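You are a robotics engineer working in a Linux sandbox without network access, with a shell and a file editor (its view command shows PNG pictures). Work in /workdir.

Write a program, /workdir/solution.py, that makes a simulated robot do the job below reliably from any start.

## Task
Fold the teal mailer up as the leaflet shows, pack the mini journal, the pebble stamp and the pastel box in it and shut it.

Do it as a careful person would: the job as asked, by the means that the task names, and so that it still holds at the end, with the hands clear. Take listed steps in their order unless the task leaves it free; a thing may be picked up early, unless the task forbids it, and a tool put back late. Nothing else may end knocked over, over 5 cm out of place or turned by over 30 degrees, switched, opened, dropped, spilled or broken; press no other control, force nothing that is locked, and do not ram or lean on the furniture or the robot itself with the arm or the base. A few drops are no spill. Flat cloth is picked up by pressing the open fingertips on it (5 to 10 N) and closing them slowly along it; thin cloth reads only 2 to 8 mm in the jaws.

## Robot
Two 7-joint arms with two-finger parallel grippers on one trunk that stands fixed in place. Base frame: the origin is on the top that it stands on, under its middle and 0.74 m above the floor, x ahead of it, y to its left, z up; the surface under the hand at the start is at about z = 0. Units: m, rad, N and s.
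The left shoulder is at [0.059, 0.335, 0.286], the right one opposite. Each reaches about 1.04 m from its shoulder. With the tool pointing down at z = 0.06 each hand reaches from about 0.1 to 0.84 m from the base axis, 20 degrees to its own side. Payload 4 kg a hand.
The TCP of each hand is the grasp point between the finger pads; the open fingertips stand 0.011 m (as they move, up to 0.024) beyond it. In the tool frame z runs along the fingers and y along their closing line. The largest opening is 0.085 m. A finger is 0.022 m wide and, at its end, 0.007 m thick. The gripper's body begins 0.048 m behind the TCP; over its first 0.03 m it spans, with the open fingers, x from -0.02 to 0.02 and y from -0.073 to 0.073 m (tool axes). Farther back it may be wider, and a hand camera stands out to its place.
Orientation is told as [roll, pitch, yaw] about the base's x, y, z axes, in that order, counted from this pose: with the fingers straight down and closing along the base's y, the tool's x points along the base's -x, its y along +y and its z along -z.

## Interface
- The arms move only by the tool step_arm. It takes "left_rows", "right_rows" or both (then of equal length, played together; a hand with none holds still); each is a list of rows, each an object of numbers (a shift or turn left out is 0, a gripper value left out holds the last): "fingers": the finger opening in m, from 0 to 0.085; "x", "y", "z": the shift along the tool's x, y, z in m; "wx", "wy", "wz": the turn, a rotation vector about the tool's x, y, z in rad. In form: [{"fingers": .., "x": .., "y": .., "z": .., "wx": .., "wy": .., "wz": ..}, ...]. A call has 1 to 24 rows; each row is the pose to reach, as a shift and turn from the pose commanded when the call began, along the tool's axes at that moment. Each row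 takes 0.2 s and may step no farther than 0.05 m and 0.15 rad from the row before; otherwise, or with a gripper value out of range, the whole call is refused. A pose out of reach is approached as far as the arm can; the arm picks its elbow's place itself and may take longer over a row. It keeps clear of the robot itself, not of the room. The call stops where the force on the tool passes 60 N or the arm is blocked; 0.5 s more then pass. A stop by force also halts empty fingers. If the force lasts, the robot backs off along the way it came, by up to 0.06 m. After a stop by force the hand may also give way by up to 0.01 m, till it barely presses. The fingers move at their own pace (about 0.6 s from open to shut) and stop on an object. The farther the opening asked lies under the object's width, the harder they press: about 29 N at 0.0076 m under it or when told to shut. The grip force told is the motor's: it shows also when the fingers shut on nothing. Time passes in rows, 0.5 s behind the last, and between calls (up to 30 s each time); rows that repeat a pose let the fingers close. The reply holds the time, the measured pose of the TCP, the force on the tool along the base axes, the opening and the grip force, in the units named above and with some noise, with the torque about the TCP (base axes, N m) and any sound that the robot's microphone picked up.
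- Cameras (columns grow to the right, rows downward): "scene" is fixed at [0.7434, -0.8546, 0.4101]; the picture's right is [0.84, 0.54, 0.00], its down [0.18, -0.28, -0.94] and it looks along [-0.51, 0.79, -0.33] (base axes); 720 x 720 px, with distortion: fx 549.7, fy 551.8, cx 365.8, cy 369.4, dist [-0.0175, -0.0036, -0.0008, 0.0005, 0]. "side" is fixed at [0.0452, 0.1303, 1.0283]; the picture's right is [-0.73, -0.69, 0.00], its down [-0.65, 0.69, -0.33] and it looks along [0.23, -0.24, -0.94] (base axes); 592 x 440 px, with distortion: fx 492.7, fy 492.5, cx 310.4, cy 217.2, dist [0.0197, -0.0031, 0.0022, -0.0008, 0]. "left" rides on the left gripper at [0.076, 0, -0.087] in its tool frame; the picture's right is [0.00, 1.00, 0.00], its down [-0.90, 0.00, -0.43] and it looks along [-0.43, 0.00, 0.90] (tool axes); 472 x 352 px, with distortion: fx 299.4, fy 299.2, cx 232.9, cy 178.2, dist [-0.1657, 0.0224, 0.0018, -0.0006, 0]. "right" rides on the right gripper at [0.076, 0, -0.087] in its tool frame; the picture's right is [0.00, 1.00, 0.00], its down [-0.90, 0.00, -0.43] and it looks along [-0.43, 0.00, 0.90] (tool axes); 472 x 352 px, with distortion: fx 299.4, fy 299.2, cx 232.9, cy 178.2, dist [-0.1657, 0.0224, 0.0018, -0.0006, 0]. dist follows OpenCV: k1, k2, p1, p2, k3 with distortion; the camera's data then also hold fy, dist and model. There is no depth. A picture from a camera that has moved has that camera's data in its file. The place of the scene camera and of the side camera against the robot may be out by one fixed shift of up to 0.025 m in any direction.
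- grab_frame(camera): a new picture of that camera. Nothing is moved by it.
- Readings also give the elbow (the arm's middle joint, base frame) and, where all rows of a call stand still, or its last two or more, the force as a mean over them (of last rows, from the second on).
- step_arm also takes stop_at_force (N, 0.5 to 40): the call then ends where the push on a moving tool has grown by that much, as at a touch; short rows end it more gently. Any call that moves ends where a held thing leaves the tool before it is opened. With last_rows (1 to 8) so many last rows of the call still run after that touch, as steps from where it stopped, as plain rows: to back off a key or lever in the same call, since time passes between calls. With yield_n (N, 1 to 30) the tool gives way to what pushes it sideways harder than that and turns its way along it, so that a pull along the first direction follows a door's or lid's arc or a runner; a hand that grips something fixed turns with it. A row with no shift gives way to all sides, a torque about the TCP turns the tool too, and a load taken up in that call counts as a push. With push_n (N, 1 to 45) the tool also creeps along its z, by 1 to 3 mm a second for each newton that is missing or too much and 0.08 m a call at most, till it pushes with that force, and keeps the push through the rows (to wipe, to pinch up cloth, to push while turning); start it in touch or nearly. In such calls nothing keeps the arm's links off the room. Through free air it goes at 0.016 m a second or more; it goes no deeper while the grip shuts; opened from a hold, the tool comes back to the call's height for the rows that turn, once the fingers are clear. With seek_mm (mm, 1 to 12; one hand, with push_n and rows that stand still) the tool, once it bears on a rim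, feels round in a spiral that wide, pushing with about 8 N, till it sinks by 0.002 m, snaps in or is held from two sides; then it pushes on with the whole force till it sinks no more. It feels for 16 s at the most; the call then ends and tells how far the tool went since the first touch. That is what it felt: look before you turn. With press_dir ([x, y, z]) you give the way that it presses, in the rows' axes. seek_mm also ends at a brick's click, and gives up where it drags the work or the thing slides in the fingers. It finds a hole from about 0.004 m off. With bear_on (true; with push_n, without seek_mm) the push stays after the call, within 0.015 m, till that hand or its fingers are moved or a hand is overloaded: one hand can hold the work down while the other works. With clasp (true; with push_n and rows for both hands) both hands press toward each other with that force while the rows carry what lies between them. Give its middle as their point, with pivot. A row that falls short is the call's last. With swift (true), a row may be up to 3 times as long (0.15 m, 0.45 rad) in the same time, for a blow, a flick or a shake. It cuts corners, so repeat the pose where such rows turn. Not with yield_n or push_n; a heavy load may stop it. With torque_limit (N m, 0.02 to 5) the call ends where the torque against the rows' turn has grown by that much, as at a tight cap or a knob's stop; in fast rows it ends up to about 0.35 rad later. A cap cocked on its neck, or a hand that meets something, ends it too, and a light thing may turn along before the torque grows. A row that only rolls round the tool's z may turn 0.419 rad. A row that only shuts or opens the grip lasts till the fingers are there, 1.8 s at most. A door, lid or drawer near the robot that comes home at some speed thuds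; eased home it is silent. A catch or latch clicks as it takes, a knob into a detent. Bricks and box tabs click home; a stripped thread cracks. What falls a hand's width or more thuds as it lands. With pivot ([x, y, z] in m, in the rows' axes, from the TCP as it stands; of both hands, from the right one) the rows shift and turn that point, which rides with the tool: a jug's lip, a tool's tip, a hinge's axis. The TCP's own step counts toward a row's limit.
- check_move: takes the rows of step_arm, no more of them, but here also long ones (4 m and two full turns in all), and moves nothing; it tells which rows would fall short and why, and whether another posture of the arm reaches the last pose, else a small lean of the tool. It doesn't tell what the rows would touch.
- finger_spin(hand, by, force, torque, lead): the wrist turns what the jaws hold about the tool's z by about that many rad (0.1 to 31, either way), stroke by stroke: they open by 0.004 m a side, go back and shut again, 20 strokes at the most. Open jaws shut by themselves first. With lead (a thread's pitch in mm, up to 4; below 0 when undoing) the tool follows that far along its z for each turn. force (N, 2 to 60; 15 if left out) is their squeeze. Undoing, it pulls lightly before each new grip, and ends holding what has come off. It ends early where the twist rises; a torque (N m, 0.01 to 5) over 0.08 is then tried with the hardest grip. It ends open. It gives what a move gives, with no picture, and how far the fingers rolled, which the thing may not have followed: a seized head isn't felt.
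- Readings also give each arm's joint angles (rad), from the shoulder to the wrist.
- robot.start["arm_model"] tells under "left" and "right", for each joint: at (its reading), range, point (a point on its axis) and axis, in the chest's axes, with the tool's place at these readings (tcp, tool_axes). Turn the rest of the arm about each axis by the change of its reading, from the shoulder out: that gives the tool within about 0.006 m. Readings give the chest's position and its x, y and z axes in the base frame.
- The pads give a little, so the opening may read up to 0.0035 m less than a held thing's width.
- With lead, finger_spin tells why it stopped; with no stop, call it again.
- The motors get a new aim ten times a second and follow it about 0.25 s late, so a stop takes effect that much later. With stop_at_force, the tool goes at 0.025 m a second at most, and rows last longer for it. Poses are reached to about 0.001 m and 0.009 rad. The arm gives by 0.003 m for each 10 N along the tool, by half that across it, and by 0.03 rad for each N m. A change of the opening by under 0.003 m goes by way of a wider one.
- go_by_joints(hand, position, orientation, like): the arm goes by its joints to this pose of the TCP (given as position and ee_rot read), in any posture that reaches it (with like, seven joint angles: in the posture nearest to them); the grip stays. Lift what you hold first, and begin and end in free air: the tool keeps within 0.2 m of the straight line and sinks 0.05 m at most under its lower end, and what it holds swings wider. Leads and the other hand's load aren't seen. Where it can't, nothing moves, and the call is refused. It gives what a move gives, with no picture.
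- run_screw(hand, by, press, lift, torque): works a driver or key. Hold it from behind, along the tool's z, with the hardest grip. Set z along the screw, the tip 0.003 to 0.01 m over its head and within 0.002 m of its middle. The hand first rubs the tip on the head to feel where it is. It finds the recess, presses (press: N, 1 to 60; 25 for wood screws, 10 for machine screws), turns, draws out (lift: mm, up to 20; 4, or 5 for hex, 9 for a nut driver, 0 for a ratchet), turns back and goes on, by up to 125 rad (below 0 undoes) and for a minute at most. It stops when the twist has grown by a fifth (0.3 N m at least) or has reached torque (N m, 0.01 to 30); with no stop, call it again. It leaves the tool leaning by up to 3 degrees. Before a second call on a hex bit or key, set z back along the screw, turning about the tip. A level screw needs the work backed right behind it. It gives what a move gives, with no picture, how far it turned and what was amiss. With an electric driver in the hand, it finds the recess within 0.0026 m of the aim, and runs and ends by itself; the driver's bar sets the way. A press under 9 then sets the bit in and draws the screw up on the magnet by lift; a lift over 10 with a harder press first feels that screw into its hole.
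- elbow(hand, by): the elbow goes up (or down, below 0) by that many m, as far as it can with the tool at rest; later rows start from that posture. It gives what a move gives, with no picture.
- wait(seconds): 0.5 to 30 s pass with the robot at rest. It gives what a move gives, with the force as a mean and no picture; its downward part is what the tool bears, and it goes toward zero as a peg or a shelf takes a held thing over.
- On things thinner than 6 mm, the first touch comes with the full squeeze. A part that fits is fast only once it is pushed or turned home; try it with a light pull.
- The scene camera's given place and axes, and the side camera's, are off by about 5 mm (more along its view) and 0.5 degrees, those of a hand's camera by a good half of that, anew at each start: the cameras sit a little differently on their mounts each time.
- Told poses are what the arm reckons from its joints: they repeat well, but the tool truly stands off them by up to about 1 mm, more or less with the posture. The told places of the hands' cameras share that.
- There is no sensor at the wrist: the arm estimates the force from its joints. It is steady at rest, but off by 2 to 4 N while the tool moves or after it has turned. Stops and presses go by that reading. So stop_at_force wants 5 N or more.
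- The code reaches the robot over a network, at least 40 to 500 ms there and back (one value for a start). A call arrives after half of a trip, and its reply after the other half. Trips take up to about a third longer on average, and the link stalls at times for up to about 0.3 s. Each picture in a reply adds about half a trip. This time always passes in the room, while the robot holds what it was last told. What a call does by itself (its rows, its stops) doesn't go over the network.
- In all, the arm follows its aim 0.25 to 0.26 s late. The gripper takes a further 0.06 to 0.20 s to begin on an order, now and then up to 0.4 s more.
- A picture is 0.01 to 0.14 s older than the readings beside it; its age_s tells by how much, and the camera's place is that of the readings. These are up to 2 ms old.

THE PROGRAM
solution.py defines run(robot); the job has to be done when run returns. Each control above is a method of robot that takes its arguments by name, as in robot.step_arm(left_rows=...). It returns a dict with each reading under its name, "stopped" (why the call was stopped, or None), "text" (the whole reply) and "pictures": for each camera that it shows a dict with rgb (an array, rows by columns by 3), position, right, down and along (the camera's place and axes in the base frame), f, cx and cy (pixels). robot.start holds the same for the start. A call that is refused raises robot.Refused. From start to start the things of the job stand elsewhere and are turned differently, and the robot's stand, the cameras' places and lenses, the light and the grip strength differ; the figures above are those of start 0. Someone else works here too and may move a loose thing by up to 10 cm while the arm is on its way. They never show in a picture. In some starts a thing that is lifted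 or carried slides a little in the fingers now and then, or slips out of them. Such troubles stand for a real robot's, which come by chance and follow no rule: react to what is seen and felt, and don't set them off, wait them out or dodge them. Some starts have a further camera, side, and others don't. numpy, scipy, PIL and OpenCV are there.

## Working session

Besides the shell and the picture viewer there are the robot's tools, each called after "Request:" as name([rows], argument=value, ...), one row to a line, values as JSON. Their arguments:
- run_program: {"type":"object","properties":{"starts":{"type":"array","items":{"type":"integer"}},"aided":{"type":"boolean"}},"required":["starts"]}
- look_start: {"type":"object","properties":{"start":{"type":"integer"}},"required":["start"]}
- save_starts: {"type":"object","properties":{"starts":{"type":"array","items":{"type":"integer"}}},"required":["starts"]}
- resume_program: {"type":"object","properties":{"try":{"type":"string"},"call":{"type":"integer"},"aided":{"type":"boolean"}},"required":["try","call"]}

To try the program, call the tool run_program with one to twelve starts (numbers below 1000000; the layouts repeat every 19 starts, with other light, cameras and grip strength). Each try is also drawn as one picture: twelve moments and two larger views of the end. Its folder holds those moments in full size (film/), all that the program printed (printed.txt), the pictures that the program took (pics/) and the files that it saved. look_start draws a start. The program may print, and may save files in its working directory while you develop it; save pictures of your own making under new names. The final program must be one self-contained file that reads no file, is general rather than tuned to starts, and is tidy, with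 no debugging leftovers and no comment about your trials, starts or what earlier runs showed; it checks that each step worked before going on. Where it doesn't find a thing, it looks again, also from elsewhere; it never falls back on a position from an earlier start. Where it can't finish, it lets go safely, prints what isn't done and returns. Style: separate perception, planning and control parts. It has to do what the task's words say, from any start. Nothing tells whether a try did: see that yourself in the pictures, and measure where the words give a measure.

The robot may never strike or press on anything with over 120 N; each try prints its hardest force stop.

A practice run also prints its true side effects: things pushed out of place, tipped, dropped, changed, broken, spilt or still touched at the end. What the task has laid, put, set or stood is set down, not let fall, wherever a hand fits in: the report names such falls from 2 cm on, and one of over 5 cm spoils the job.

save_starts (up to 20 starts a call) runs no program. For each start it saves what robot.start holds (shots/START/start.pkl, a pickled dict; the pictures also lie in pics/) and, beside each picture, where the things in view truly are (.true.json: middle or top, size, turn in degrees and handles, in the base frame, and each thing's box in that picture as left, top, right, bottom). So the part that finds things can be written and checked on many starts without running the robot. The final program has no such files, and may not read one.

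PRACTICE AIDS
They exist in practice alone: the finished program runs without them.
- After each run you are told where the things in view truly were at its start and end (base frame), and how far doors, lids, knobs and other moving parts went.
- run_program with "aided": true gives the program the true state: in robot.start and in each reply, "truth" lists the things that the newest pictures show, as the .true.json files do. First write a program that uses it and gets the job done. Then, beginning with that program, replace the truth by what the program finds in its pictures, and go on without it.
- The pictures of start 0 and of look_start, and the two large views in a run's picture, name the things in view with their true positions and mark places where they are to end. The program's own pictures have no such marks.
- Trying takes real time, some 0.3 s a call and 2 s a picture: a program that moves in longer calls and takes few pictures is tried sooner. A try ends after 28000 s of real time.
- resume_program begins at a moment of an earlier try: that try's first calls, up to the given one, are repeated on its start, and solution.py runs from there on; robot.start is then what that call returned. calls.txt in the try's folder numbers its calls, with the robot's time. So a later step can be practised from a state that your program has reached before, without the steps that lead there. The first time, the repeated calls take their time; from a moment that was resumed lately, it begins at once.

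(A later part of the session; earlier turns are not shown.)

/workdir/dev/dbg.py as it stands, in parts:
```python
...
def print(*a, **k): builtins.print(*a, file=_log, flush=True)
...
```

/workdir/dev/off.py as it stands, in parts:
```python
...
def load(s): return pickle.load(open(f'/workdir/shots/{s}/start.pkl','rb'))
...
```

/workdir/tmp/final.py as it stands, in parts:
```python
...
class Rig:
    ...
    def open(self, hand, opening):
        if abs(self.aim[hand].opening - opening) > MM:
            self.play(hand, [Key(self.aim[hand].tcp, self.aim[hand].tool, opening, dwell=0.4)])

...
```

```bash
cd /workdir; for f in $(grep -a -l "couldn't roll" runs/0[34]*/log.txt | tail -4); do d=$(dirname $f); echo $d; python3 dev/lg2.py $d | sed 's/<[^>]*>//g' | grep -a -B3 -A2 -m1 "couldn't roll" | cut -c1-200; done; echo OK; for d in runs/047*; do python3 dev/lg2.py $d | sed 's/<[^>]*>//g' | grep -a '^#iron left\|^#roll left\|^#square back' | sed -E 's/SLIDE.*t[0-9]+ //; s/BOX [-0-9. ]+//g; s/ c[0-9]+//; s/ (left|back) [a-z ]+ m/ m/; s/heard: //' | tr '\n' ' ' | cut -c1-230; echo; done; cat > tmp/t2.py <<'E'
import cv2,glob,re,numpy as np
for s in ('2036','2181','2076'):
    L=[l.split() for l in open(f'runs/049_start{s}/calls.txt')]
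    L=[l for l in L if l and l[0].isdigit()]
    print(s,''.join({'grab_frame':'g','step_arm':'s','go_by_joints':'j','wait':'W'}.get(l[3],'?')+('[%s]'%l[0] if int(l[0])%50==0 else '') for l in L[300:560]))
    print(sorted(glob.glob(f'runs/049_start{s}/pics/4[0-4]*.png'))[:3])
E
python3 tmp/t2.py; sed -n '/^CARD/,/^def panel_frames/p' src/b_models.py | head -50
```

```text
runs/046_start1334
#prise left inner wall c478 m-1000N SLIDE from [0.301 -0.398 -0.6 ] lid=-38 back=79 BOX 439 -192 43.5 SLID to [0.44 -0.191 0.762] t989 m23r H32/27 BOX 441 -194 43.4 .in[1 -11 4] w0 .lift[1 -6 7] w0 li
#raise left outer wall c526 m30r H38/25 low=48 liw=30 VT49 
#iron left wall top c550 m30r H38/24 P32/14 -11 back=81 low=50 lwt=45 liw=34 VT40 
#roll left inner wall c576 m30r H39/24 .shut[-1 -1 -2] w9 P27/11 -10  back=86 low=51 lfe=89 liw=63 BOX 442 -197 43.7 L L   VF50 Attempt 1 failed: couldn't roll the left inner wall 
#roll left inner wall c618 m30r  H39/26 .shut[-1 -1 -3] w9 P28/13 -8  back=87 low=50 liw=65 BOX 443 -199 43.7 L L  VF49 Attempt 2 failed: couldn't roll the left inner wall 
#roll left inner wall c664 m30r  H36/25 .shut[0 -1 -3] w9 P31/13 -8  L L   VF49 Attempt 3 failed: couldn't roll the left inner wall 
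OK
#square m29l  tilt1  back=90 lid=-35 tilt1 VT88  #iron m26l H35/12 P34/22 -0  low=52 lwt=59 liw=32 VT56  #roll m28r lfe=90 H35/16 click, click P31/10 -11  low=90 lwt=95 liw=85 VT89  

#square m30l back=90 VT89  #iron m30r H41/24 P34/13 -9 low=52 lwt=59 liw=30 VT52  #roll m30r lfe=90 H37/23 click, click P30/11 -9 low=90 lwt=95 liw=85 VT89  

#square m31l back=90 rbe=89 VT89  #iron m12r H36/22 P35/13 -9 low=52 lwt=59 liw=31 VT56  #roll m28r H36/22 click, click P30/13 -10 low=90 lwt=94 liw=86 lbe=90 VT89  

#square m31l   rbe=88 back=90 VT88  #iron m30r H37/21  P35/16 -6 low=51 lwt=58 lfe=90 liw=33 VT53  #roll m30r H36/20  click, click P29/13 -8 low=90 lwt=95 liw=84 VT88  

#square m31r back=90 VT89  #iron m29l H35/18 P35/14 -9  liw=32 lwt=58 low=52 VT77  #roll m21l H36/18 click, click P29/9 -11 liw=86 lwt=95 low=90 lfe=90 lbe=90 VT90  

#square m31l back=91 VT89  #iron m20r H37/22  P35/12 -11 low=52 lwt=58 liw=31 VT56  #roll m29r H36/21 P30/11 -14  low=90 lwt=70 lfe=90 liw=109 VT89  #roll m29r  H36/21  click, click P29/10 -12 lwt=94 liw=86 VT89  

#square m31l back=90 VT88  #iron m18r H35/25 P33/9 -13 low=52 lwt=59 liw=31 VT57  #roll m29r H38/24 click, click P28/9 -14 lfe=90 low=90 lwt=93 lid=-38 liw=86 VT89  

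#square m31l back=90 rbe=88 VT88  #iron m29r H44/23 P34/20 -1 low=52 lwt=59 liw=31 lfe=89 VT58  #roll m28r H38/20 click, click P28/9 -12 low=90 lwt=90 liw=90 lid=-36 VT88  

#square m30l rbe=89 back=92 VT90  #iron m30r H37/14 P33/20 -2 lwt=59 liw=32 low=52 VT53  #roll m30r lfe=89 H35/14 click, click P30/18 -3 lwt=93 liw=86 low=90 VT89  

#square m31l back=90 lid=-39 VT89  #iron m24r H36/20 P33/13 -9 low=52 lwt=59 liw=30 VT61  #roll m29r H37/21 click, click P30/12 -10 low=90 lwt=94 liw=86 VT89  

#square m31l   back=91 rbe=89 VT89  #iron m30l  H35/12  P35/16 -4  low=52 lwt=59 liw=31 lbe=89 VT56  #roll m27l  H36/12  click, click P31/13 -9  low=90 lwt=94 liw=86 VT87  


2036 jjjggggssssssssssggggsjjjjjjggggsssggggsWssggggjjj[350]jjggggssssggggsWssggggjjggggsWsggggsjjjjggggsssggg[400]gsWssggggjsjjjjjggggsssggggssWWssggggjjsgsjjjjsggg[450]jjsjjjggggsssggggssssssWWssggggjjjjjsgsjjsgggjjsjj[500]ggggssssggggssssssWWssggggjjjjjsgsjjsgggjjggggsssg[550]gggsjjsjjg
['runs/049_start2036/pics/400_right.png', 'runs/049_start2036/pics/403_scene.png', 'runs/049_start2036/pics/404_side.png']
2181 ggssggggsWssggggjjjjggggssssggggsWssggggjjggggsWsg[350]gggsjjjjjggggsssggggsWssggggsjjggggsssggggssssWWss[400]ggggjjggggsssggggsssssssWWssggggjjjjsgsjjjsgggjjsj[450]jggggsssggggssssssssWWssggggjjjjsgsjjjsgggjjsjjggg[500]gsssggggssssssssWssWssggggjjjjsgsjjjsgggjjsjjggggs[550]ssggggssss
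['runs/049_start2181/pics/400_right.png', 'runs/049_start2181/pics/405_scene.png', 'runs/049_start2181/pics/406_side.png']
2076 gggsssggggsjjjjggggsssggggsWssggggjjjjjggggssssggg[350]gsWssggggjjggggsWsggggsjjjjggggsssggggsWssggggsjjg[400]gggssssggggssWWssggggjggggsssggggssssssWWssggggjjj[450]jjggggssggggsWssggggjjjjjggggssggggsWssggggsjjgggg[500]ssggggssssWWssggggjjsgsjjsgggsjjjggggssggggsssssss[550]sWWssggggj
['runs/049_start2076/pics/400_left.png', 'runs/049_start2076/pics/401_right.png', 'runs/049_start2076/pics/407_scene.png']
CARD = 3.0
HALF_DEPTH = 56.5
WALL = 63.0
EAR_CREASE = 95.0
SIDE_CREASE = 98.2
WALL_TOP = 6.9
INNER_WALL = 60.4
LID = 110.0
WING_CREASE = 87.2
TUCK = 56.0
SIDES = {1: "right", -1: "left"}


@dataclass
class Panel:
    """A piece of the flat blank; its crease runs through `crease`, across `outward`."""
    parent: str
    crease: np.ndarray
    outward: np.ndarray
    outline: list


def blank_panels():
    def rectangle(x0, x1, y0, y1):
        return [(x0, y0), (x1, y0), (x1, y1), (x0, y1)]

    rim = HALF_DEPTH + WALL
    fold = rim + LID
    top = SIDE_CREASE + WALL
    inner = top + WALL_TOP
    ear = [(4, 0), (4, 49), (8, 53), (46.2, 53), (60.5, 27.5), (62, 0)]
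    wing = [(2, 0), (7, 15), (15, 27), (25, 36), (50, 53), (83, 53), (102, 0)]
    tuck = [(0, 81), (34, 81), (45, 78), (53, 70), (TUCK, 59)]
    tuck += [(u, -v) for u, v in reversed(tuck)]
    panels = {
        "floor": Panel(None, None, None, rectangle(-HALF_DEPTH, HALF_DEPTH, -SIDE_CREASE, SIDE_CREASE)),
        "front wall": Panel("floor", X * HALF_DEPTH, X, rectangle(HALF_DEPTH, rim, -EAR_CREASE, EAR_CREASE)),
        "back wall": Panel("floor", -X * HALF_DEPTH, -X, rectangle(-HALF_DEPTH, -rim, -EAR_CREASE, EAR_CREASE)),
        "lid": Panel("back wall", -X * rim, -X, rectangle(-rim, -fold, -WING_CREASE, WING_CREASE)),
        "tuck flap": Panel("lid", -X * fold, -X, [(-fold - u, v) for u, v in tuck]),
    }
    for s, side in SIDES.items():
        for e, end in ((1, "front"), (-1, "back")):
            outline = [(e * (HALF_DEPTH + u), s * (EAR_CREASE + v)) for u, v in ear]
            panels[f"{side} {end} ear"] = Panel(f"{end} wall", s * Y * EAR_CREASE, s * Y, outline)
        edge = s * (inner + INNER_WALL)
        panels[f"{side} outer wall"] = Panel(
            "floor", s * Y * SIDE_CREASE, s * Y, rectangle(-57.7, 57.7, s * SIDE_CREASE, s * top))
        panels[f"{side} wall top"] = Panel(
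            f"{side} outer wall", s * Y * top, s * Y, rectangle(-53.5, 53.5, s * top, s * inner))
```

```bash
cd /workdir; cat > tmp/t2.py <<'E'
import cv2,glob,re,numpy as np
rows=[]
for s,(lo,hi) in (('2036',(415,445)),('2181',(380,411)),('2076',(398,425))):
    F=sorted((int(f.split('/')[-1].split('_')[0]),f) for f in glob.glob(f'runs/049_start{s}/pics/*.png'))
    F=[f for n,f in F if lo<=n<=hi]; F=F[[i for i,f in enumerate(F) if 'scene' in f][0]:][:12]; print([f.split('/')[-1] for f in F[::4]])
    ims=[]
    for f in (F[4],F[6],F[7],F[8],F[10],F[11]):
        im=cv2.imread(f)
        if 'scene' in f:
            b,g,r=im.astype(int).transpose(2,0,1); m=np.uint8((g>r+25)&(b>r+20)); n,lab,st,c=cv2.connectedComponentsWithStats(cv2.morphologyEx(m,cv2.MORPH_OPEN,np.ones((5,5)))); c=c[1+st[1:,4].argmax()]; im=cv2.getRectSubPix(im,(260,260),(float(c[0]),float(c[1])))
        ims.append(cv2.resize(im,(330,330) if 'scene' in f else (330,330)))
    rows.append(np.hstack(ims))
cv2.imwrite('tmp/m.png',np.vstack(rows))
E
python3 tmp/t2.py; for d in runs/03[0-9]* runs/04[0-6]*; do [ -f $d/log.txt ] && python3 dev/lg2.py $d | sed 's/<[^>]*>//g' | awk -v d=${d#runs/} '{ s=$0; if ($0 !~ /^#iron/) { while (match(s,/(back|front)=-?[0-9]+/)) { split(substr(s,RSTART,RLENGTH),a,"="); v[a[1]]=a[2]; s=substr(s,RSTART+RLENGTH) } } } /^#iron/{ match($0,/[lr]wt=[0-9]+/); w=substr($0,RSTART+4,RLENGTH-4); match($0,/P[0-9]+\/[0-9]+ -[0-9]+/); p=substr($0,RSTART,RLENGTH); match($0,/V[TF][0-9]+/); print w,d,$2,"b"v["back"],"f"v["front"],p,substr($0,RSTART,RLENGTH)}'; done | sort -n > tmp/iron.txt; wc -l tmp/iron.txt; head -24 tmp/iron.txt; awk '$1>=55{print substr($NF,3)}' tmp/iron.txt | sort -n | head -14 | tr '\n' ' '
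```

```text
['419_scene.png', '426_scene.png', '434_scene.png']
['380_scene.png', '390_scene.png', '397_scene.png']
['398_scene.png', '407_scene.png', '414_scene.png']
69 tmp/iron.txt
41 033_start593 left b92 f88 P31/10 -14 VT40
45 046_start1334 left b79 f90 P32/14 -11 VT40
50 033_start696 left b92 f88 P32/17 -8 VT45
54 034_start805 left b81 f91 P30/9 -14 VT42
55 046_start1405 left b82 f90 P31/13 -9 VT59
56 034_start899 left b81 f90 P33/12 -11 VT50
56 036_start1203 left b81 f90 P28/9 -13 VT56
57 033_start553 left b92 f90 P32/13 -9 VT57
57 033_start696 right b92 f88 P34/11 -12 VT60
57 033_start759 left b82 f88 P32/14 -8 VT52
57 036_start1117 left b91 f85 P33/19 -4 VT51
57 046_start1380 left b90 f89 P34/21 -1 VT52
58 033_start553 right b92 f90 P32/18 -5 VT56
58 033_start593 right b87 f88 P35/13 -9 VT60
58 033_start614 left b82 f89 P31/10 -12 VT55
58 033_start675 left b92 f89 P33/14 -8 VT56
58 033_start759 right b82 f90 P33/12 -10 VT57
58 034_start782 right b90 f89 P34/11 -11 VT54
58 034_start805 right b81 f91 P34/23 -0 VT55
58 034_start826 left b90 f90 P32/10 -12 VT55
58 034_start871 left b82 f89 P31/16 -4 VT54
58 034_start899 right b81 f90 P33/19 -4 VT54
58 034_start936 left b84 f89 P33/16 -7 VT61
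58 034_start936 right b84 f89 P33/16 -7 VT56
44 46 46 50 50 50 51 51 52 52 52 52 53 53 
```

View /workdir/tmp/m.png

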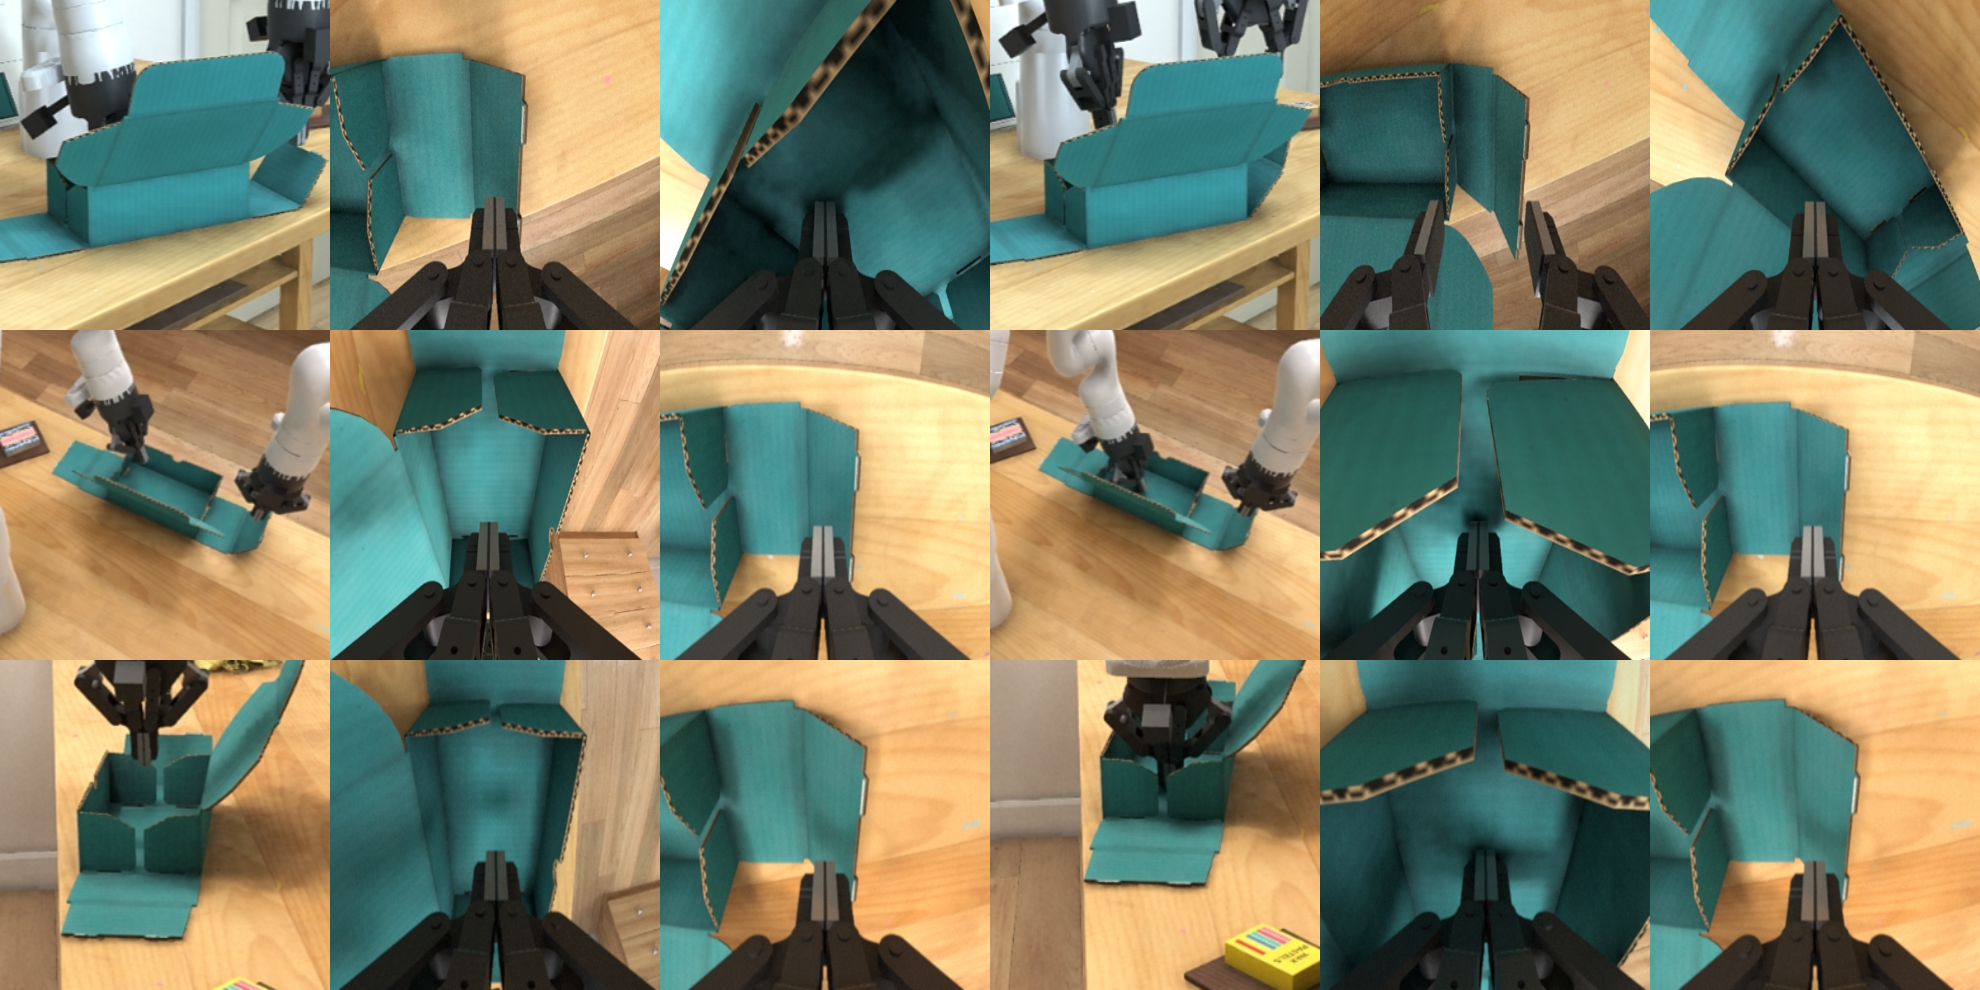

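```bash
cd /workdir; cat > tmp/t4.py <<'E'
import pickle,glob
def records(f):
    out=[]
    with open(f,'rb') as h:
        while True:
            try: out.append(pickle.load(h))
            except Exception: return out
for d in sorted(glob.glob('runs/04[78]*')+glob.glob('runs/033_start593')+glob.glob('runs/033_start696')):
    H=[l for l in open(d+'/log.txt',errors='ignore') if l.startswith('## ')]; out=d[5:]
    for name in ('square the back','iron the left','iron the right','shut the lid'):
        k=[i+1 for i,l in enumerate(H) if name in l]
        if not k: continue
        R=records(d+'/rec%02d.pkl'%k[0])
        if not R: continue
        r=R[0]; b=r['belief'][1]; out+=' | %s b%.1f/%s f%.0f/%s'%(name[:2],b['back wall'],r['folds'].get('back wall'),b['front wall'],r['folds'].get('front wall'))
        if name[:2]=='sq': out+=' ->%s'%R[-1]['folds'].get('back wall')
    print(out.replace('/None',''))
E
timeout 40 python3 tmp/t4.py
```

```text
033_start593 | sq b83.4/84.4 f88/87.7 ->84.4 | ir b90.7/91.5 f89/87.7 | ir b85.9/87.0 f87/87.7 | sh b88.7/89.2 f90/90.0
033_start696 | sq b84.5/84.6 f88/87.8 ->92.3 | ir b91.3/92.2 f83/87.9 | ir b89.8/90.9 f87/87.3 | sh b87.1/85.8 f89/89.3
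047_start1312 | sq b82.0/83.0 f86/87.8 ->89.8 | ir b87.3/89.8 f87/87.8 | ir b88.1/89.7 f89/90.2 | sh b86.2/85.0 f89/90.2
047_start1334 | sq b83.3/83.3 f89/89.1 ->89.8 | ir b89.2/89.6 f89/89.1 | ir b88.1/89.5 f89/89.1 | sh b87.0/87.7 f91/89.9
047_start1430 | sq b80.8/82.4 f90/90.2 ->90.0 | ir b89.0/89.9 f90/90.2 | ir b88.2/89.6 f90/90.2 | sh b85.6/84.8 f90/90.2
047_start1617 | sq b83.3/83.3 f90/89.8 ->89.7 | ir b89.8/89.7 f89/89.8 | ir b87.2/89.5 f90/89.7 | sh b88.0/88.7 f91/90.0
047_start1637 | sq b80.9/82.1 f90/90.2 ->90.4 | ir b89.3/90.3 f91/90.2 | ir b88.0/90.2 f90/90.2 | sh b85.2/85.7 f90/90.1
047_start1659 | sq b78.3/80.3 f90/89.7 ->90.7 | ir b89.1/90.7 f90/89.7 | ir b89.0/90.2 f90/89.7 | sh b87.9/89.5 f91/90.1
047_start1685 | sq b82.0/83.5 f90/89.4 ->89.6 | ir b89.1/89.5 f90/89.4 | ir b87.9/88.4 f90/89.5
047_start1705 | sq b83.3/84.7 f89/88.4 ->89.5 | ir b87.9/89.5 f89/88.4 | ir b87.9/89.2 f89/88.5 | sh b87.7/88.7 f90/89.3
047_start1725 | sq b83.1/84.2 f88/87.8 ->91.6 | ir b90.0/91.1 f87/87.4 | ir b89.0/90.3 f95/90.3 | sh b85.2/84.9 f91/90.2
047_start1746 | sq b80.8/81.8 f89/88.7 ->90.2 | ir b88.4/89.8 f89/88.7 | ir b88.7/89.3 f90/88.7 | sh b88.9/89.0 f90/89.5
047_start1766 | sq b80.7/81.8 f90/89.7 ->90.7 | ir b89.7/90.6 f90/89.6 | ir b87.0/89.8 f93/90.1 | sh b85.5/85.0 f90/90.0
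047_start1768
048_start1805 | sq b81.9 f89 ->None | ir b91.3 f88 | ir b87.2 f90 | sh b86.1 f90
048_start1831 | sq b80.2 f88 ->None
048_start1851 | sq b81.6 f90 ->None | ir b89.6 f90 | ir b88.3 f90 | sh b86.4 f89
048_start1871 | sq b81.5 f89 ->None | ir b89.4 f91 | ir b88.5 f91 | sh b86.5 f89
048_start1891 | sq b80.7 f89 ->None | ir b87.2 f89 | ir b88.2 f90 | sh b87.1 f90
048_start1911 | sq b82.7 f87 ->None | ir b90.5 f86 | ir b90.3 f86 | sh b86.3 f90
048_start1931 | sq b83.6 f87 ->None | ir b88.0 f87 | ir b87.7 f87 | sh b85.9 f90
048_start1954 | sq b80.8 f88 ->None | ir b79.4 f90 | ir b84.0 f90 | sh b85.7 f91
048_start1958 | sq b79.6 f86 ->None | ir b86.3 f87 | ir b88.6 f101 | sh b86.9 f90
048_start1994 | sq b80.1 f89 ->None | ir b89.5 f90 | ir b89.1 f92 | sh b84.9 f91
```

```bash
cd /workdir; grep -n "def square_back_wall" -A48 src/d_strokes.py; grep -n "square_back_wall" -B12 -A14 src/[e-z]_*.py | head -120; grep -n -i "back wall" runs/049*/printed.txt | head -60
```

```text
110:def square_back_wall(side, tilt):
111-    """Pull the back wall upright by one of its ears."""
112-    keys = pinch([-22, (EAR_CREASE + CARD / 2) * side, 25], lean(X, tilt) @ upright(X))
113-    pivot, turn = np.array([-HALF_DEPTH, 0, CARD / 2]) * MM, lean(X, 13)
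114-    pulled = Key(pivot + turn @ (keys[-1].tcp - pivot), turn @ keys[-1].tool, pace=3 * MM, dwell=3)
115-    return keys + [pulled, replace(pulled, opening=keys[0].opening, dwell=0.6), keys[0]]
116-
117-
118-def handles(folds):
119-    """Ways to take hold of the mailer in order to slide it."""
120-    for name, crease, outward in (("front wall", HALF_DEPTH, 1), ("tuck flap", -HALF_DEPTH - WALL - LID, -1)):
121-        if folds.get(name, 0) > 35:
122-            splay = 20 if folds[name] < 70 else 0
123-            return variants(take_handle, crease, outward, splay, along=(40, -40), sway=(0, -20, 20), flip=(1, -1))
124-    return []
125-
126-
127-def pinch_side_wall(side, tilt):
128-    return pinch([22, (SIDE_CREASE - WALL_TOP / 2) * side, 38], lean(X, tilt) @ upright(X))
129-
130-
131-class Edge:
132-    """Poses of the side of the shut fingers against a panel whose crease lies `crease` mm out."""
133-
134-    def __init__(self, outward, crease, along, sway, flip):
135-        self.outward, self.crease, self.along, self.sway, self.flip = outward, crease, along, sway, flip
136-
137-    def at(self, out, z, tilt=0.0, **more):
138-        across = np.cross(Z, self.outward)
139-        tool = lean(self.outward, tilt) @ lean(across, self.sway) @ upright(self.outward * self.flip)
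140-        contact = (-FINGER_HALF_WIDTH * self.flip, FINGER_THICKNESS * lower_side(tool[:, 1]))
141-        return key(self.outward * (self.crease + out) + across * self.along + Z * z, tool, 0, contact, **more)
142-
143-    def bend(self, radius, angle, tilt=0.0, **more):
144-        out, z = polar(radius, angle) + polar(CARD / 2, angle - 90)
145-        return self.at(out, CARD / 2 + z, tilt, **more)
146-
147-    def prise(self, length, bite=11.0, rise=55.0):
148-        """Push against the edge of a flat panel, aiming `bite` mm beyond it, and lift it by friction."""
149-        keys = [self.at(length + 7, 40), self.at(length + 7, 4), self.at(length + 6, -2, pace=SLOW),
150-                self.at(length - bite, -3.5, pace=SLOW)]
151-        for angle in np.linspace(0, rise, 9)[1:]:
152-            out, z = polar(length - bite, angle) + polar(CARD, angle - 90)
153-            keys.append(self.at(out, CARD / 2 + z))
154-        return keys
155-
156-    def overbend(self, depth, tilt):
157-        """Bend a raised wall nearly flat, pressing down to a height of `depth`, and let the crease set."""
158-        return ([self.bend(52, angle, tilt) for angle in (85, 100, 115, 128, 140)]
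```

```bash
cd /workdir; grep -n "square_back_wall" src/*.py; grep -n "square_back_wall" -B22 -A60 $(grep -l square_back_wall src/*.py | grep -v d_strokes) | head -170; ls runs | tail -12; cat runs/049*2036*/printed.txt | head -40
```

```text
src/d_strokes.py:110:def square_back_wall(side, tilt):
src/d_strokes.py:367:            steps.append(Step("square the back wall", None, variants(square_back_wall, side=SIDES, tilt=(0, 15)),
048_start1958
048_start1994
049_start2016
049_start2036
049_start2056
049_start2076
049_start2096
049_start2116
049_start2141
049_start2161
049_start2181
049_start2202
Attempt 1 failed: couldn't roll the left inner wall
Attempt 2 failed: couldn't roll the left inner wall
Attempt 3 failed: couldn't roll the left inner wall
Attempt 4 failed: couldn't roll the left inner wall
Attempt 5 failed: couldn't roll the left inner wall
Attempt 6 failed: couldn't roll the left inner wall
Stopped (too many failed attempts). Not done: fold it up, pack it, shut it.
```

```bash
cd /workdir; sed -n 160,420p src/d_strokes.py
```

```text
                + [self.bend(53, angle, tilt) for angle in (145, 125, 100)])


def prise_flap(outward, crease, length, along, sway, flip):
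    """Lift a flat panel and bend it enough to stay half up."""
    edge = Edge(outward, crease, along, sway, flip)
    return (edge.prise(length) + [edge.bend(length - 11, angle) for angle in (68, 85, 100)]
            + [edge.bend(length - 11, 110, dwell=1), edge.at(10, length - 4), edge.at(length, length),
               edge.at(length, 85)])


def prise_front_wall(along, sway, flip):
    """This wall is stiff enough to slip off the fingers, so a first, short lift makes room for them under its edge."""
    keys = Edge(X, HALF_DEPTH, along, sway, flip).prise(WALL, 15, 35)
    return keys + [replace(keys[-1], dwell=0.8)] + prise_flap(X, HALF_DEPTH, WALL, along, sway, flip)


def crease_front_wall(along, sway, tilt, flip):
    edge = Edge(X, HALF_DEPTH, along, sway, flip)
    way_in = [edge.at(65, 90, tilt), edge.at(62, 30, tilt), edge.at(22, 42, tilt)]
    return way_in + edge.overbend(12, tilt) + [edge.at(25, 52, tilt), edge.at(50, 90, tilt)]


def raise_back_wall(along, sway, flip):
    """Pinch the tuck flap and pull the lid and the back wall up by it."""
    def at(out, z, opening=0, tilt=0, **more):
        tool = lean(X, tilt) @ lean(Y, sway) @ upright(Y * flip)
        return key([-HALF_DEPTH - out, along, z], tool, opening, **more)

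    def arc(angle, opening=0, tilt=0, stretch=0, up=28.5, **more):
        out, z = polar(WALL + LID + stretch, angle) + polar(up, 90 + tilt)
        return at(out, z + CARD / 2, opening, tilt, **more)

    return ([at(186, 75, 80), at(186, 30, 80), at(175, 30, 25, pace=5), arc(0, dwell=0.6)]
            + [arc(angle, stretch=min(5, angle / 10)) for angle in np.arange(12.5, 100, 12.5)]
            + [arc(100, stretch=5, dwell=5), arc(85, stretch=2), arc(70), arc(55, tilt=10),
               arc(40, tilt=25), arc(45, 60, dwell=0.5), arc(45, 60, up=80)])


def crease_back_wall(along, sway, tilt):
    """Push the lid upright from behind and overbend the back wall; the holding hand bends the lid back.

    The hand comes down far out, where the gripper's body can't catch on the tuck flap's edge.
    """
    edge = Edge(-X, HALF_DEPTH, along, sway, 1)
    way_in = [(206, 100, 0), (203, 10, 6), (110, 12, 12), (45, 28, tilt), (23, 45, tilt)]
    retreat = [(23, 40, tilt), (63, 20, tilt), (155, 20, 0), (165, 100, 0)]
    return [edge.at(*pose) for pose in way_in] + edge.overbend(2, tilt) + [edge.at(*pose) for pose in retreat]


def fold_ear(end, side):
    """Sweep an ear inwards from far out, since overbending its wall has splayed it.

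    At a back ear the hand also has to lean clear of the lid's wing.
    """
    wide, sway = (25, 0) if end > 0 else (42, 7)

    def at(x, y, z, tilt, sway=0, **more):
        return key([x * end, y * side, z], lean(X, sway) @ lean(Y * side, tilt) @ upright(X), **more)

    def bend(angle, radius=38, tilt=25, sway=sway, **more):
        normal = polar(1, angle)
        standoff = CARD / 2 + np.abs(normal) @ [FINGER_HALF_WIDTH, FINGER_THICKNESS + 1]
        x, y = [HALF_DEPTH + CARD / 2, EAR_CREASE] + polar(radius, angle + 90) + standoff * normal
        return at(x, y, 13, tilt, sway, **more)

    return [at(122, 195, 75, wide), at(122, 130, 13, wide), at(92, 134, 13, wide), bend(0, 44, wide, 0),
            bend(30, 44, wide, 0), bend(60, 38, (wide + 25) / 2), bend(90), bend(120), bend(138),
            bend(156, dwell=CREASE_DWELL), bend(120), at(24, 110, 13, 25, sway), at(24, 135, 13, 25, sway),
            at(20, 160, 70, 25)]


def prise_inner_wall(side, along, sway):
    edge = Edge(Y * side, SIDE_CREASE + WALL + WALL_TOP / 2, -along * side, sway, 1)
    return (edge.prise(INNER_WALL + WALL_TOP / 2) + [edge.bend(52, 68, 5), edge.bend(52, 88, 15)]
            + [edge.bend(52, 106, 25, dwell=4), edge.at(13, 58, 20), edge.at(60, 56, 10), edge.at(60, 85, 10)])


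def raise_outer_wall(side, sway):
    """Pinch the inner wall and pull the outer wall up by it."""
    tool = lean(X, sway) @ upright(X)

    def at(y, z, opening, **more):
        return key([0, y * side, z], tool, opening, **more)

    def arc(angle, opening=0, **more):
        out, z = polar(WALL, angle) + polar(WALL_TOP, (angle + 90) / 2)
        return at(SIDE_CREASE + out, z + 29.5, opening, **more)

    return ([at(184, 80, 80), at(184, 26, 80), at(168, 34, 25, pace=5), arc(0, dwell=0.6)]
            + [arc(angle) for angle in range(15, 90, 15)]
            + [arc(93, dwell=4), arc(75), arc(60), arc(60, 50), at(135, 135, 50)])


def iron_wall_top(side):
    """Lay the inner wall over the ears and press the narrow wall top flat, which would otherwise not bend."""
    edge = Edge(Y * side, SIDE_CREASE, 0, 0, 1)
    return [edge.at(95, 125), edge.at(85, 72), edge.at(45, 80), edge.at(10, 90), edge.at(-14, 88),
            edge.at(-17, 70, pace=SLOW), edge.at(-27, 58, pace=4), edge.at(-28, 42, push=34, dwell=CREASE_DWELL),
            edge.at(-20, 75, pace=SLOW), edge.at(10, 95), edge.at(70, 110)]


def roll_inner_wall(side, sway):
    """One finger rolls the inner wall over the ears; then the jaws squeeze the double wall till its tabs click."""
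    def at(y, z, tilt, opening, finger, **more):
        tool = lean(Y * side, tilt) @ lean(X, sway) @ upright(X)
        return key([0, y * side, z], tool, opening, (0, finger * np.sign(tool[1, 1] * side) * opening / 2), **more)

    return [at(195, 90, 30, 50, 1), at(150, 38, 35, 55, 1), at(118, 48, 32, 55, 1), at(98, 52, 28, 50, 1),
            at(98, 50, 12, 44, 1), at(99, 46, 0, 37, 1), at(99, 12, 0, 31, 1, pace=SLOW, dwell=0.4),
            at(99, 14, 0, 20, 1), at(95, 18, 0, 3, 0, pace=1, dwell=1), at(95, 10, 0, 7, 0, pace=2, dwell=0.6),
            at(95, 6, 0, 10, 0, pace=2, dwell=1), at(95, 6, 0, 14, 0, dwell=0.6),
            at(95, 10, 0, 40, 0, dwell=0.6), at(95, 80, 0, 40, 0), at(93, 80, 0, 0, 0, dwell=0.6), at(93, 70, 0, 0, 0),
            at(93, 44, 0, 0, 0, push=30, dwell=4), at(93, 70, 0, 0, 0, pace=SLOW), at(100, 110, 0, 0, 0)]


def fold_wing(side, flip):
    """Push the wing forward until the lid stands, then slide the jaws over the lid and the wing."""
    tool = lean(Y * side, 45) @ upright(Y * side * flip)

    def at(back, front, y, z, **more):
        return key([(back + front) / 2, y * side, z], tool, front - back, **more)

    return [at(-140, -140, 195, 125), at(-135, -135, 120, 86), at(-90, -90, 120, 104), at(-52, -52, 118, 116),
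            at(-48, -38, 108, 122), at(-90, -38, 102, 124), at(-90, -36, 74, 124), at(-66, -34, 70, 124),
            at(-60, -33, 56, 124), at(-59, -39, 55, 124, dwell=CREASE_DWELL), at(-66, -22, 66, 124),
            at(-78, -20, 90, 126), at(-78, -20, 140, 160)]


def on_tuck(lid, tuck, along, off=0.0):
    """X and Z of a point `along` the tuck flap and `off` its outside, at the given lid and flap angles."""
    hinge = np.array([-HALF_DEPTH - CARD / 2, WALL + CARD / 2])
    return hinge + polar(LID, 90 - lid) + polar(along, 90 - lid - tuck) + polar(off, 180 - lid - tuck)


def fold_tuck(along, sway, flip):
    """Pinch the tuck flap and fold it forward, which also leans the lid back out of the way."""
    def at(x, z, tilt, opening, **more):
        return key([x, along, z], lean(X, tilt) @ lean(Y, sway) @ upright(Y * flip), opening, **more)

    return ([at(-68, 250, 0, 80), at(-68, 205, 0, 80), at(*on_tuck(-5, 5, 30), 0, 0, pace=5, dwell=0.6)]
            + [at(*on_tuck(-70 * t, 105 * t, 30), 35 * t, 0) for t in (0.25, 0.5, 0.75)]
            + [at(*on_tuck(-70, 105, 30), 35, 0, dwell=5), at(*on_tuck(-55, 80, 30), 25, 0),
               at(*on_tuck(-38, 58, 30), 20, 0), at(*on_tuck(-38, 58, 30), 20, 50, dwell=0.4),
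               at(*on_tuck(-38, 58, 80), 20, 50)])


def shut_lid(lid, tuck, sway, flip):
    """One finger curls the tuck flap in behind the front wall; the other presses the lid home.

    A lid that is half down, with its flap outside, is taken from there. Last, the jaws set the front wall upright.
    """
    def at(x, z, tilt, opening, finger, **more):
        tool = lean(X, tilt) @ lean(Y, sway) @ upright(Y * flip)
        return key([x, 0, z], tool, opening, (0, finger * np.sign(tool[0, 1]) * opening / 2), **more)

    def curl(lid, tuck, tilt, opening, along=36, off=CARD / 2, **more):
        return at(*on_tuck(lid, tuck, along, off), tilt, opening, 1, **more)

    if lid > 10 and lid + tuck < 150:
        way_in = [at(90, 200, 15, 68, 1), curl(lid, tuck, 15, 68, 47, 20), curl(lid, tuck, 15, 68, 47),
                  curl(min(lid + 3, 56), max(tuck, 70), 15, 68, 47, pace=SLOW), curl(52, 93, 12, 66, 45, pace=SLOW)]
    else:
        way_in = [at(-185, 230, 0, 0, 0), at(-175, 160, 0, 0, 0), curl(-35, 58, 0, 0), curl(-15, 58, 0, 0),
                  curl(0, 60, 0, 20), curl(20, 64, 0, 55), curl(40, 74, 5, 68), curl(52, 92, 7, 63)]
    tucking = [curl(56, 106, 12, 60), curl(61, 113, 17, 58), curl(66, 114, 20, 55), curl(71, 111, 20, 55, dwell=0.4)]
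    pressing = [at(-6, 79, 10, 55, -1), at(-3, 75, 4, 68, -1), at(10, 69, 0, 68, -1),
                at(25, 61, 0, 58, -1, dwell=CREASE_DWELL)]
    squaring = [at(25, 62, 18, 48, -1), at(25, 62, 18, 34, -1, dwell=1), at(25, 64, 18, 51, -1, dwell=0.4)]
    return way_in + tucking + pressing + squaring + [at(25, 130, 10, 58, -1)]


def folding_steps():
    both, sways = (1, -1), (0, -15, 15)

    def holds(spots, towards, tilts):
        return variants(hold, tilt=tilts, toward=towards, spot=spots)

    def between_walls(y, towards):
        return [hold([0, y] - polar(11 + 0.9 * tilt, toward), toward, tilt) for toward in towards for tilt in (12, 25)]

    beside = [hold((-25, 150 * s), toward * s, tilt) for s in SIDES for toward in (60, 90) for tilt in (10, 25)]
    steps = [
        Step("prise the front wall", holds([(-28, -55), (-28, 55), (-28, 0)], (90, 270, 135, 225, 180), (15, 30)),
             variants(prise_front_wall, along=(35, -35, 70, -70), sway=sways, flip=both),
             {"front wall": 52}, in_line=True),
        Step("prise the tuck flap", holds([(-140, -45), (-140, 45), (-140, 0)], (-90, 90, -45, 45, 0), (15, 30)),
             variants(prise_flap, -X, HALF_DEPTH + WALL + LID, TUCK, along=(30, -30, 48, -48), sway=sways, flip=both),
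             {"tuck flap": 52}, in_line=True),
        Step("raise the back wall", holds([(20, -60), (20, 60)], (-90, -45, 0, 45, 90), (18,)),
             variants(raise_back_wall, along=(30, -30), sway=sways, flip=both), {"back wall": 46, "tuck flap": 21}, 15),
        Step("crease the back wall", holds([(24, -55), (24, 55)], (0,), (22,)),
             variants(crease_back_wall, along=(45, -45), sway=sways, tilt=(20,)),
             {"back wall": 90, "lid": -34, "tuck flap": 17, "left back ear": -44, "right back ear": -44}, 7,
             mishap={"back wall": 34, "lid": 80, "tuck flap": -35, "left back ear": 0, "right back ear": 0}),
        Step("crease the front wall", beside,
             variants(crease_front_wall, along=(35, -35), sway=sways, tilt=(0, 15), flip=both),
             {"front wall": 91, "left front ear": -27, "right front ear": -27}, 7),
    ]
    floor = {s: between_walls(-55 * s, (-90 * s, -45 * s, 0)) for s in SIDES}
    for s, side in SIDES.items():
        for e, end in ((1, "front"), (-1, "back")):
            steps.append(Step(f"fold the {side} {end} ear", floor[s], [fold_ear(e, s)], {f"{side} {end} ear": 88}))
    for s, side in reversed(SIDES.items()):
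        steps.append(Step(f"prise the {side} inner wall", holds([(10, 128 * s)], towards=(-90 * s,), tilts=(14,)),
                          variants(prise_inner_wall, s, along=(0,), sway=sways), {f"{side} inner wall": 55}))
        if side == "left":
            steps.append(Step("square the back wall", None, variants(square_back_wall, side=SIDES, tilt=(0, 15)),
                              {"back wall": 88}, 8))
        steps += [
            Step(f"raise the {side} outer wall", floor[s], variants(raise_outer_wall, s, sway=(0, 12)),
                 {f"{side} outer wall": 50, f"{side} inner wall": 28}),
            Step(f"iron the {side} wall top", floor[s], [iron_wall_top(s)], {f"{side} wall top": 50}),
            Step(f"roll the {side} inner wall", floor[s], variants(roll_inner_wall, s, sway=(0, 12)),
                 {f"{side} outer wall": 90, f"{side} wall top": 90, f"{side} inner wall": 90},
                 mishap={f"{side} outer wall": 50, f"{side} wall top": 48, f"{side} inner wall": 65}, sound="click"),
        ]
    steps.append(Step("square the front wall", None, variants(square_front_wall, sway=sways, flip=both),
                      {"front wall": 90}, 10))
    for s, side in SIDES.items():
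        steps.append(Step(f"fold the {side} lid wing", holds([(-5, -14 * s)], towards=(0,), tilts=(0,)),
                          variants(fold_wing, s, flip=(1,)), {f"{side} lid wing": 92, "lid": -13}))
    steps.append(Step("fold the tuck flap", variants(pinch_side_wall, side=SIDES, tilt=(15,)),
                      variants(fold_tuck, along=(40, -40), sway=sways, flip=both), {"tuck flap": 57, "lid": -35}))
    return steps


def shutting_step(folds):
    strokes = variants(shut_lid, folds["lid"], folds["tuck flap"], sway=(0, -15, 15), flip=(1, -1))
    return Step("shut the lid", side_wall_holds(), strokes, {"lid": 90, "tuck flap": 90}, 8, 7)


GRIP_DEPTH = 10.0
PACKING_X = -4.0
ENTRY_X = 25.0
PACKING_HALF_LENGTH = 76.5
SET_DOWN_Y = 21.0
CARRY_HEIGHTS = (30.0, 82.0)


def on_thing(thing, tilt, foot, slack, spot=(0, 0), **more):
    """The jaws round a thing whose foot is at a height, `slack` wider than the thing, the camera towards X."""
    return key([*spot, foot + thing.height - GRIP_DEPTH], lean(X, tilt) @ upright(X), thing.width + slack, **more)


def gripping(thing, tilt, foot, spot=(0, 0), **more):
    return replace(on_thing(thing, tilt, foot, 0, spot, **more), opening=(thing.width - 13) * MM)


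def pick_up(thing, tilt, level):
    return [on_thing(thing, tilt, 90, WIDE_OPEN - thing.width), on_thing(thing, tilt, 70, 26),
            on_thing(thing, tilt, level + 2, 26, pace=5, feel=True), gripping(thing, tilt, level, dwell=1.0)]


def put_in(thing, tilt, spot):
    """Bring a thing in from the front, clear of the lid's wings, and lower it till it touches."""
    high = CARRY_HEIGHTS[1]
    return [gripping(thing, tilt, high, (ENTRY_X, spot[1])), gripping(thing, tilt, high - 6, spot, pace=SLOW),
            gripping(thing, tilt, 16, spot, pace=5, feel=True),
            gripping(thing, tilt, CARD - 6, spot, pace=2, feel=True)]
```

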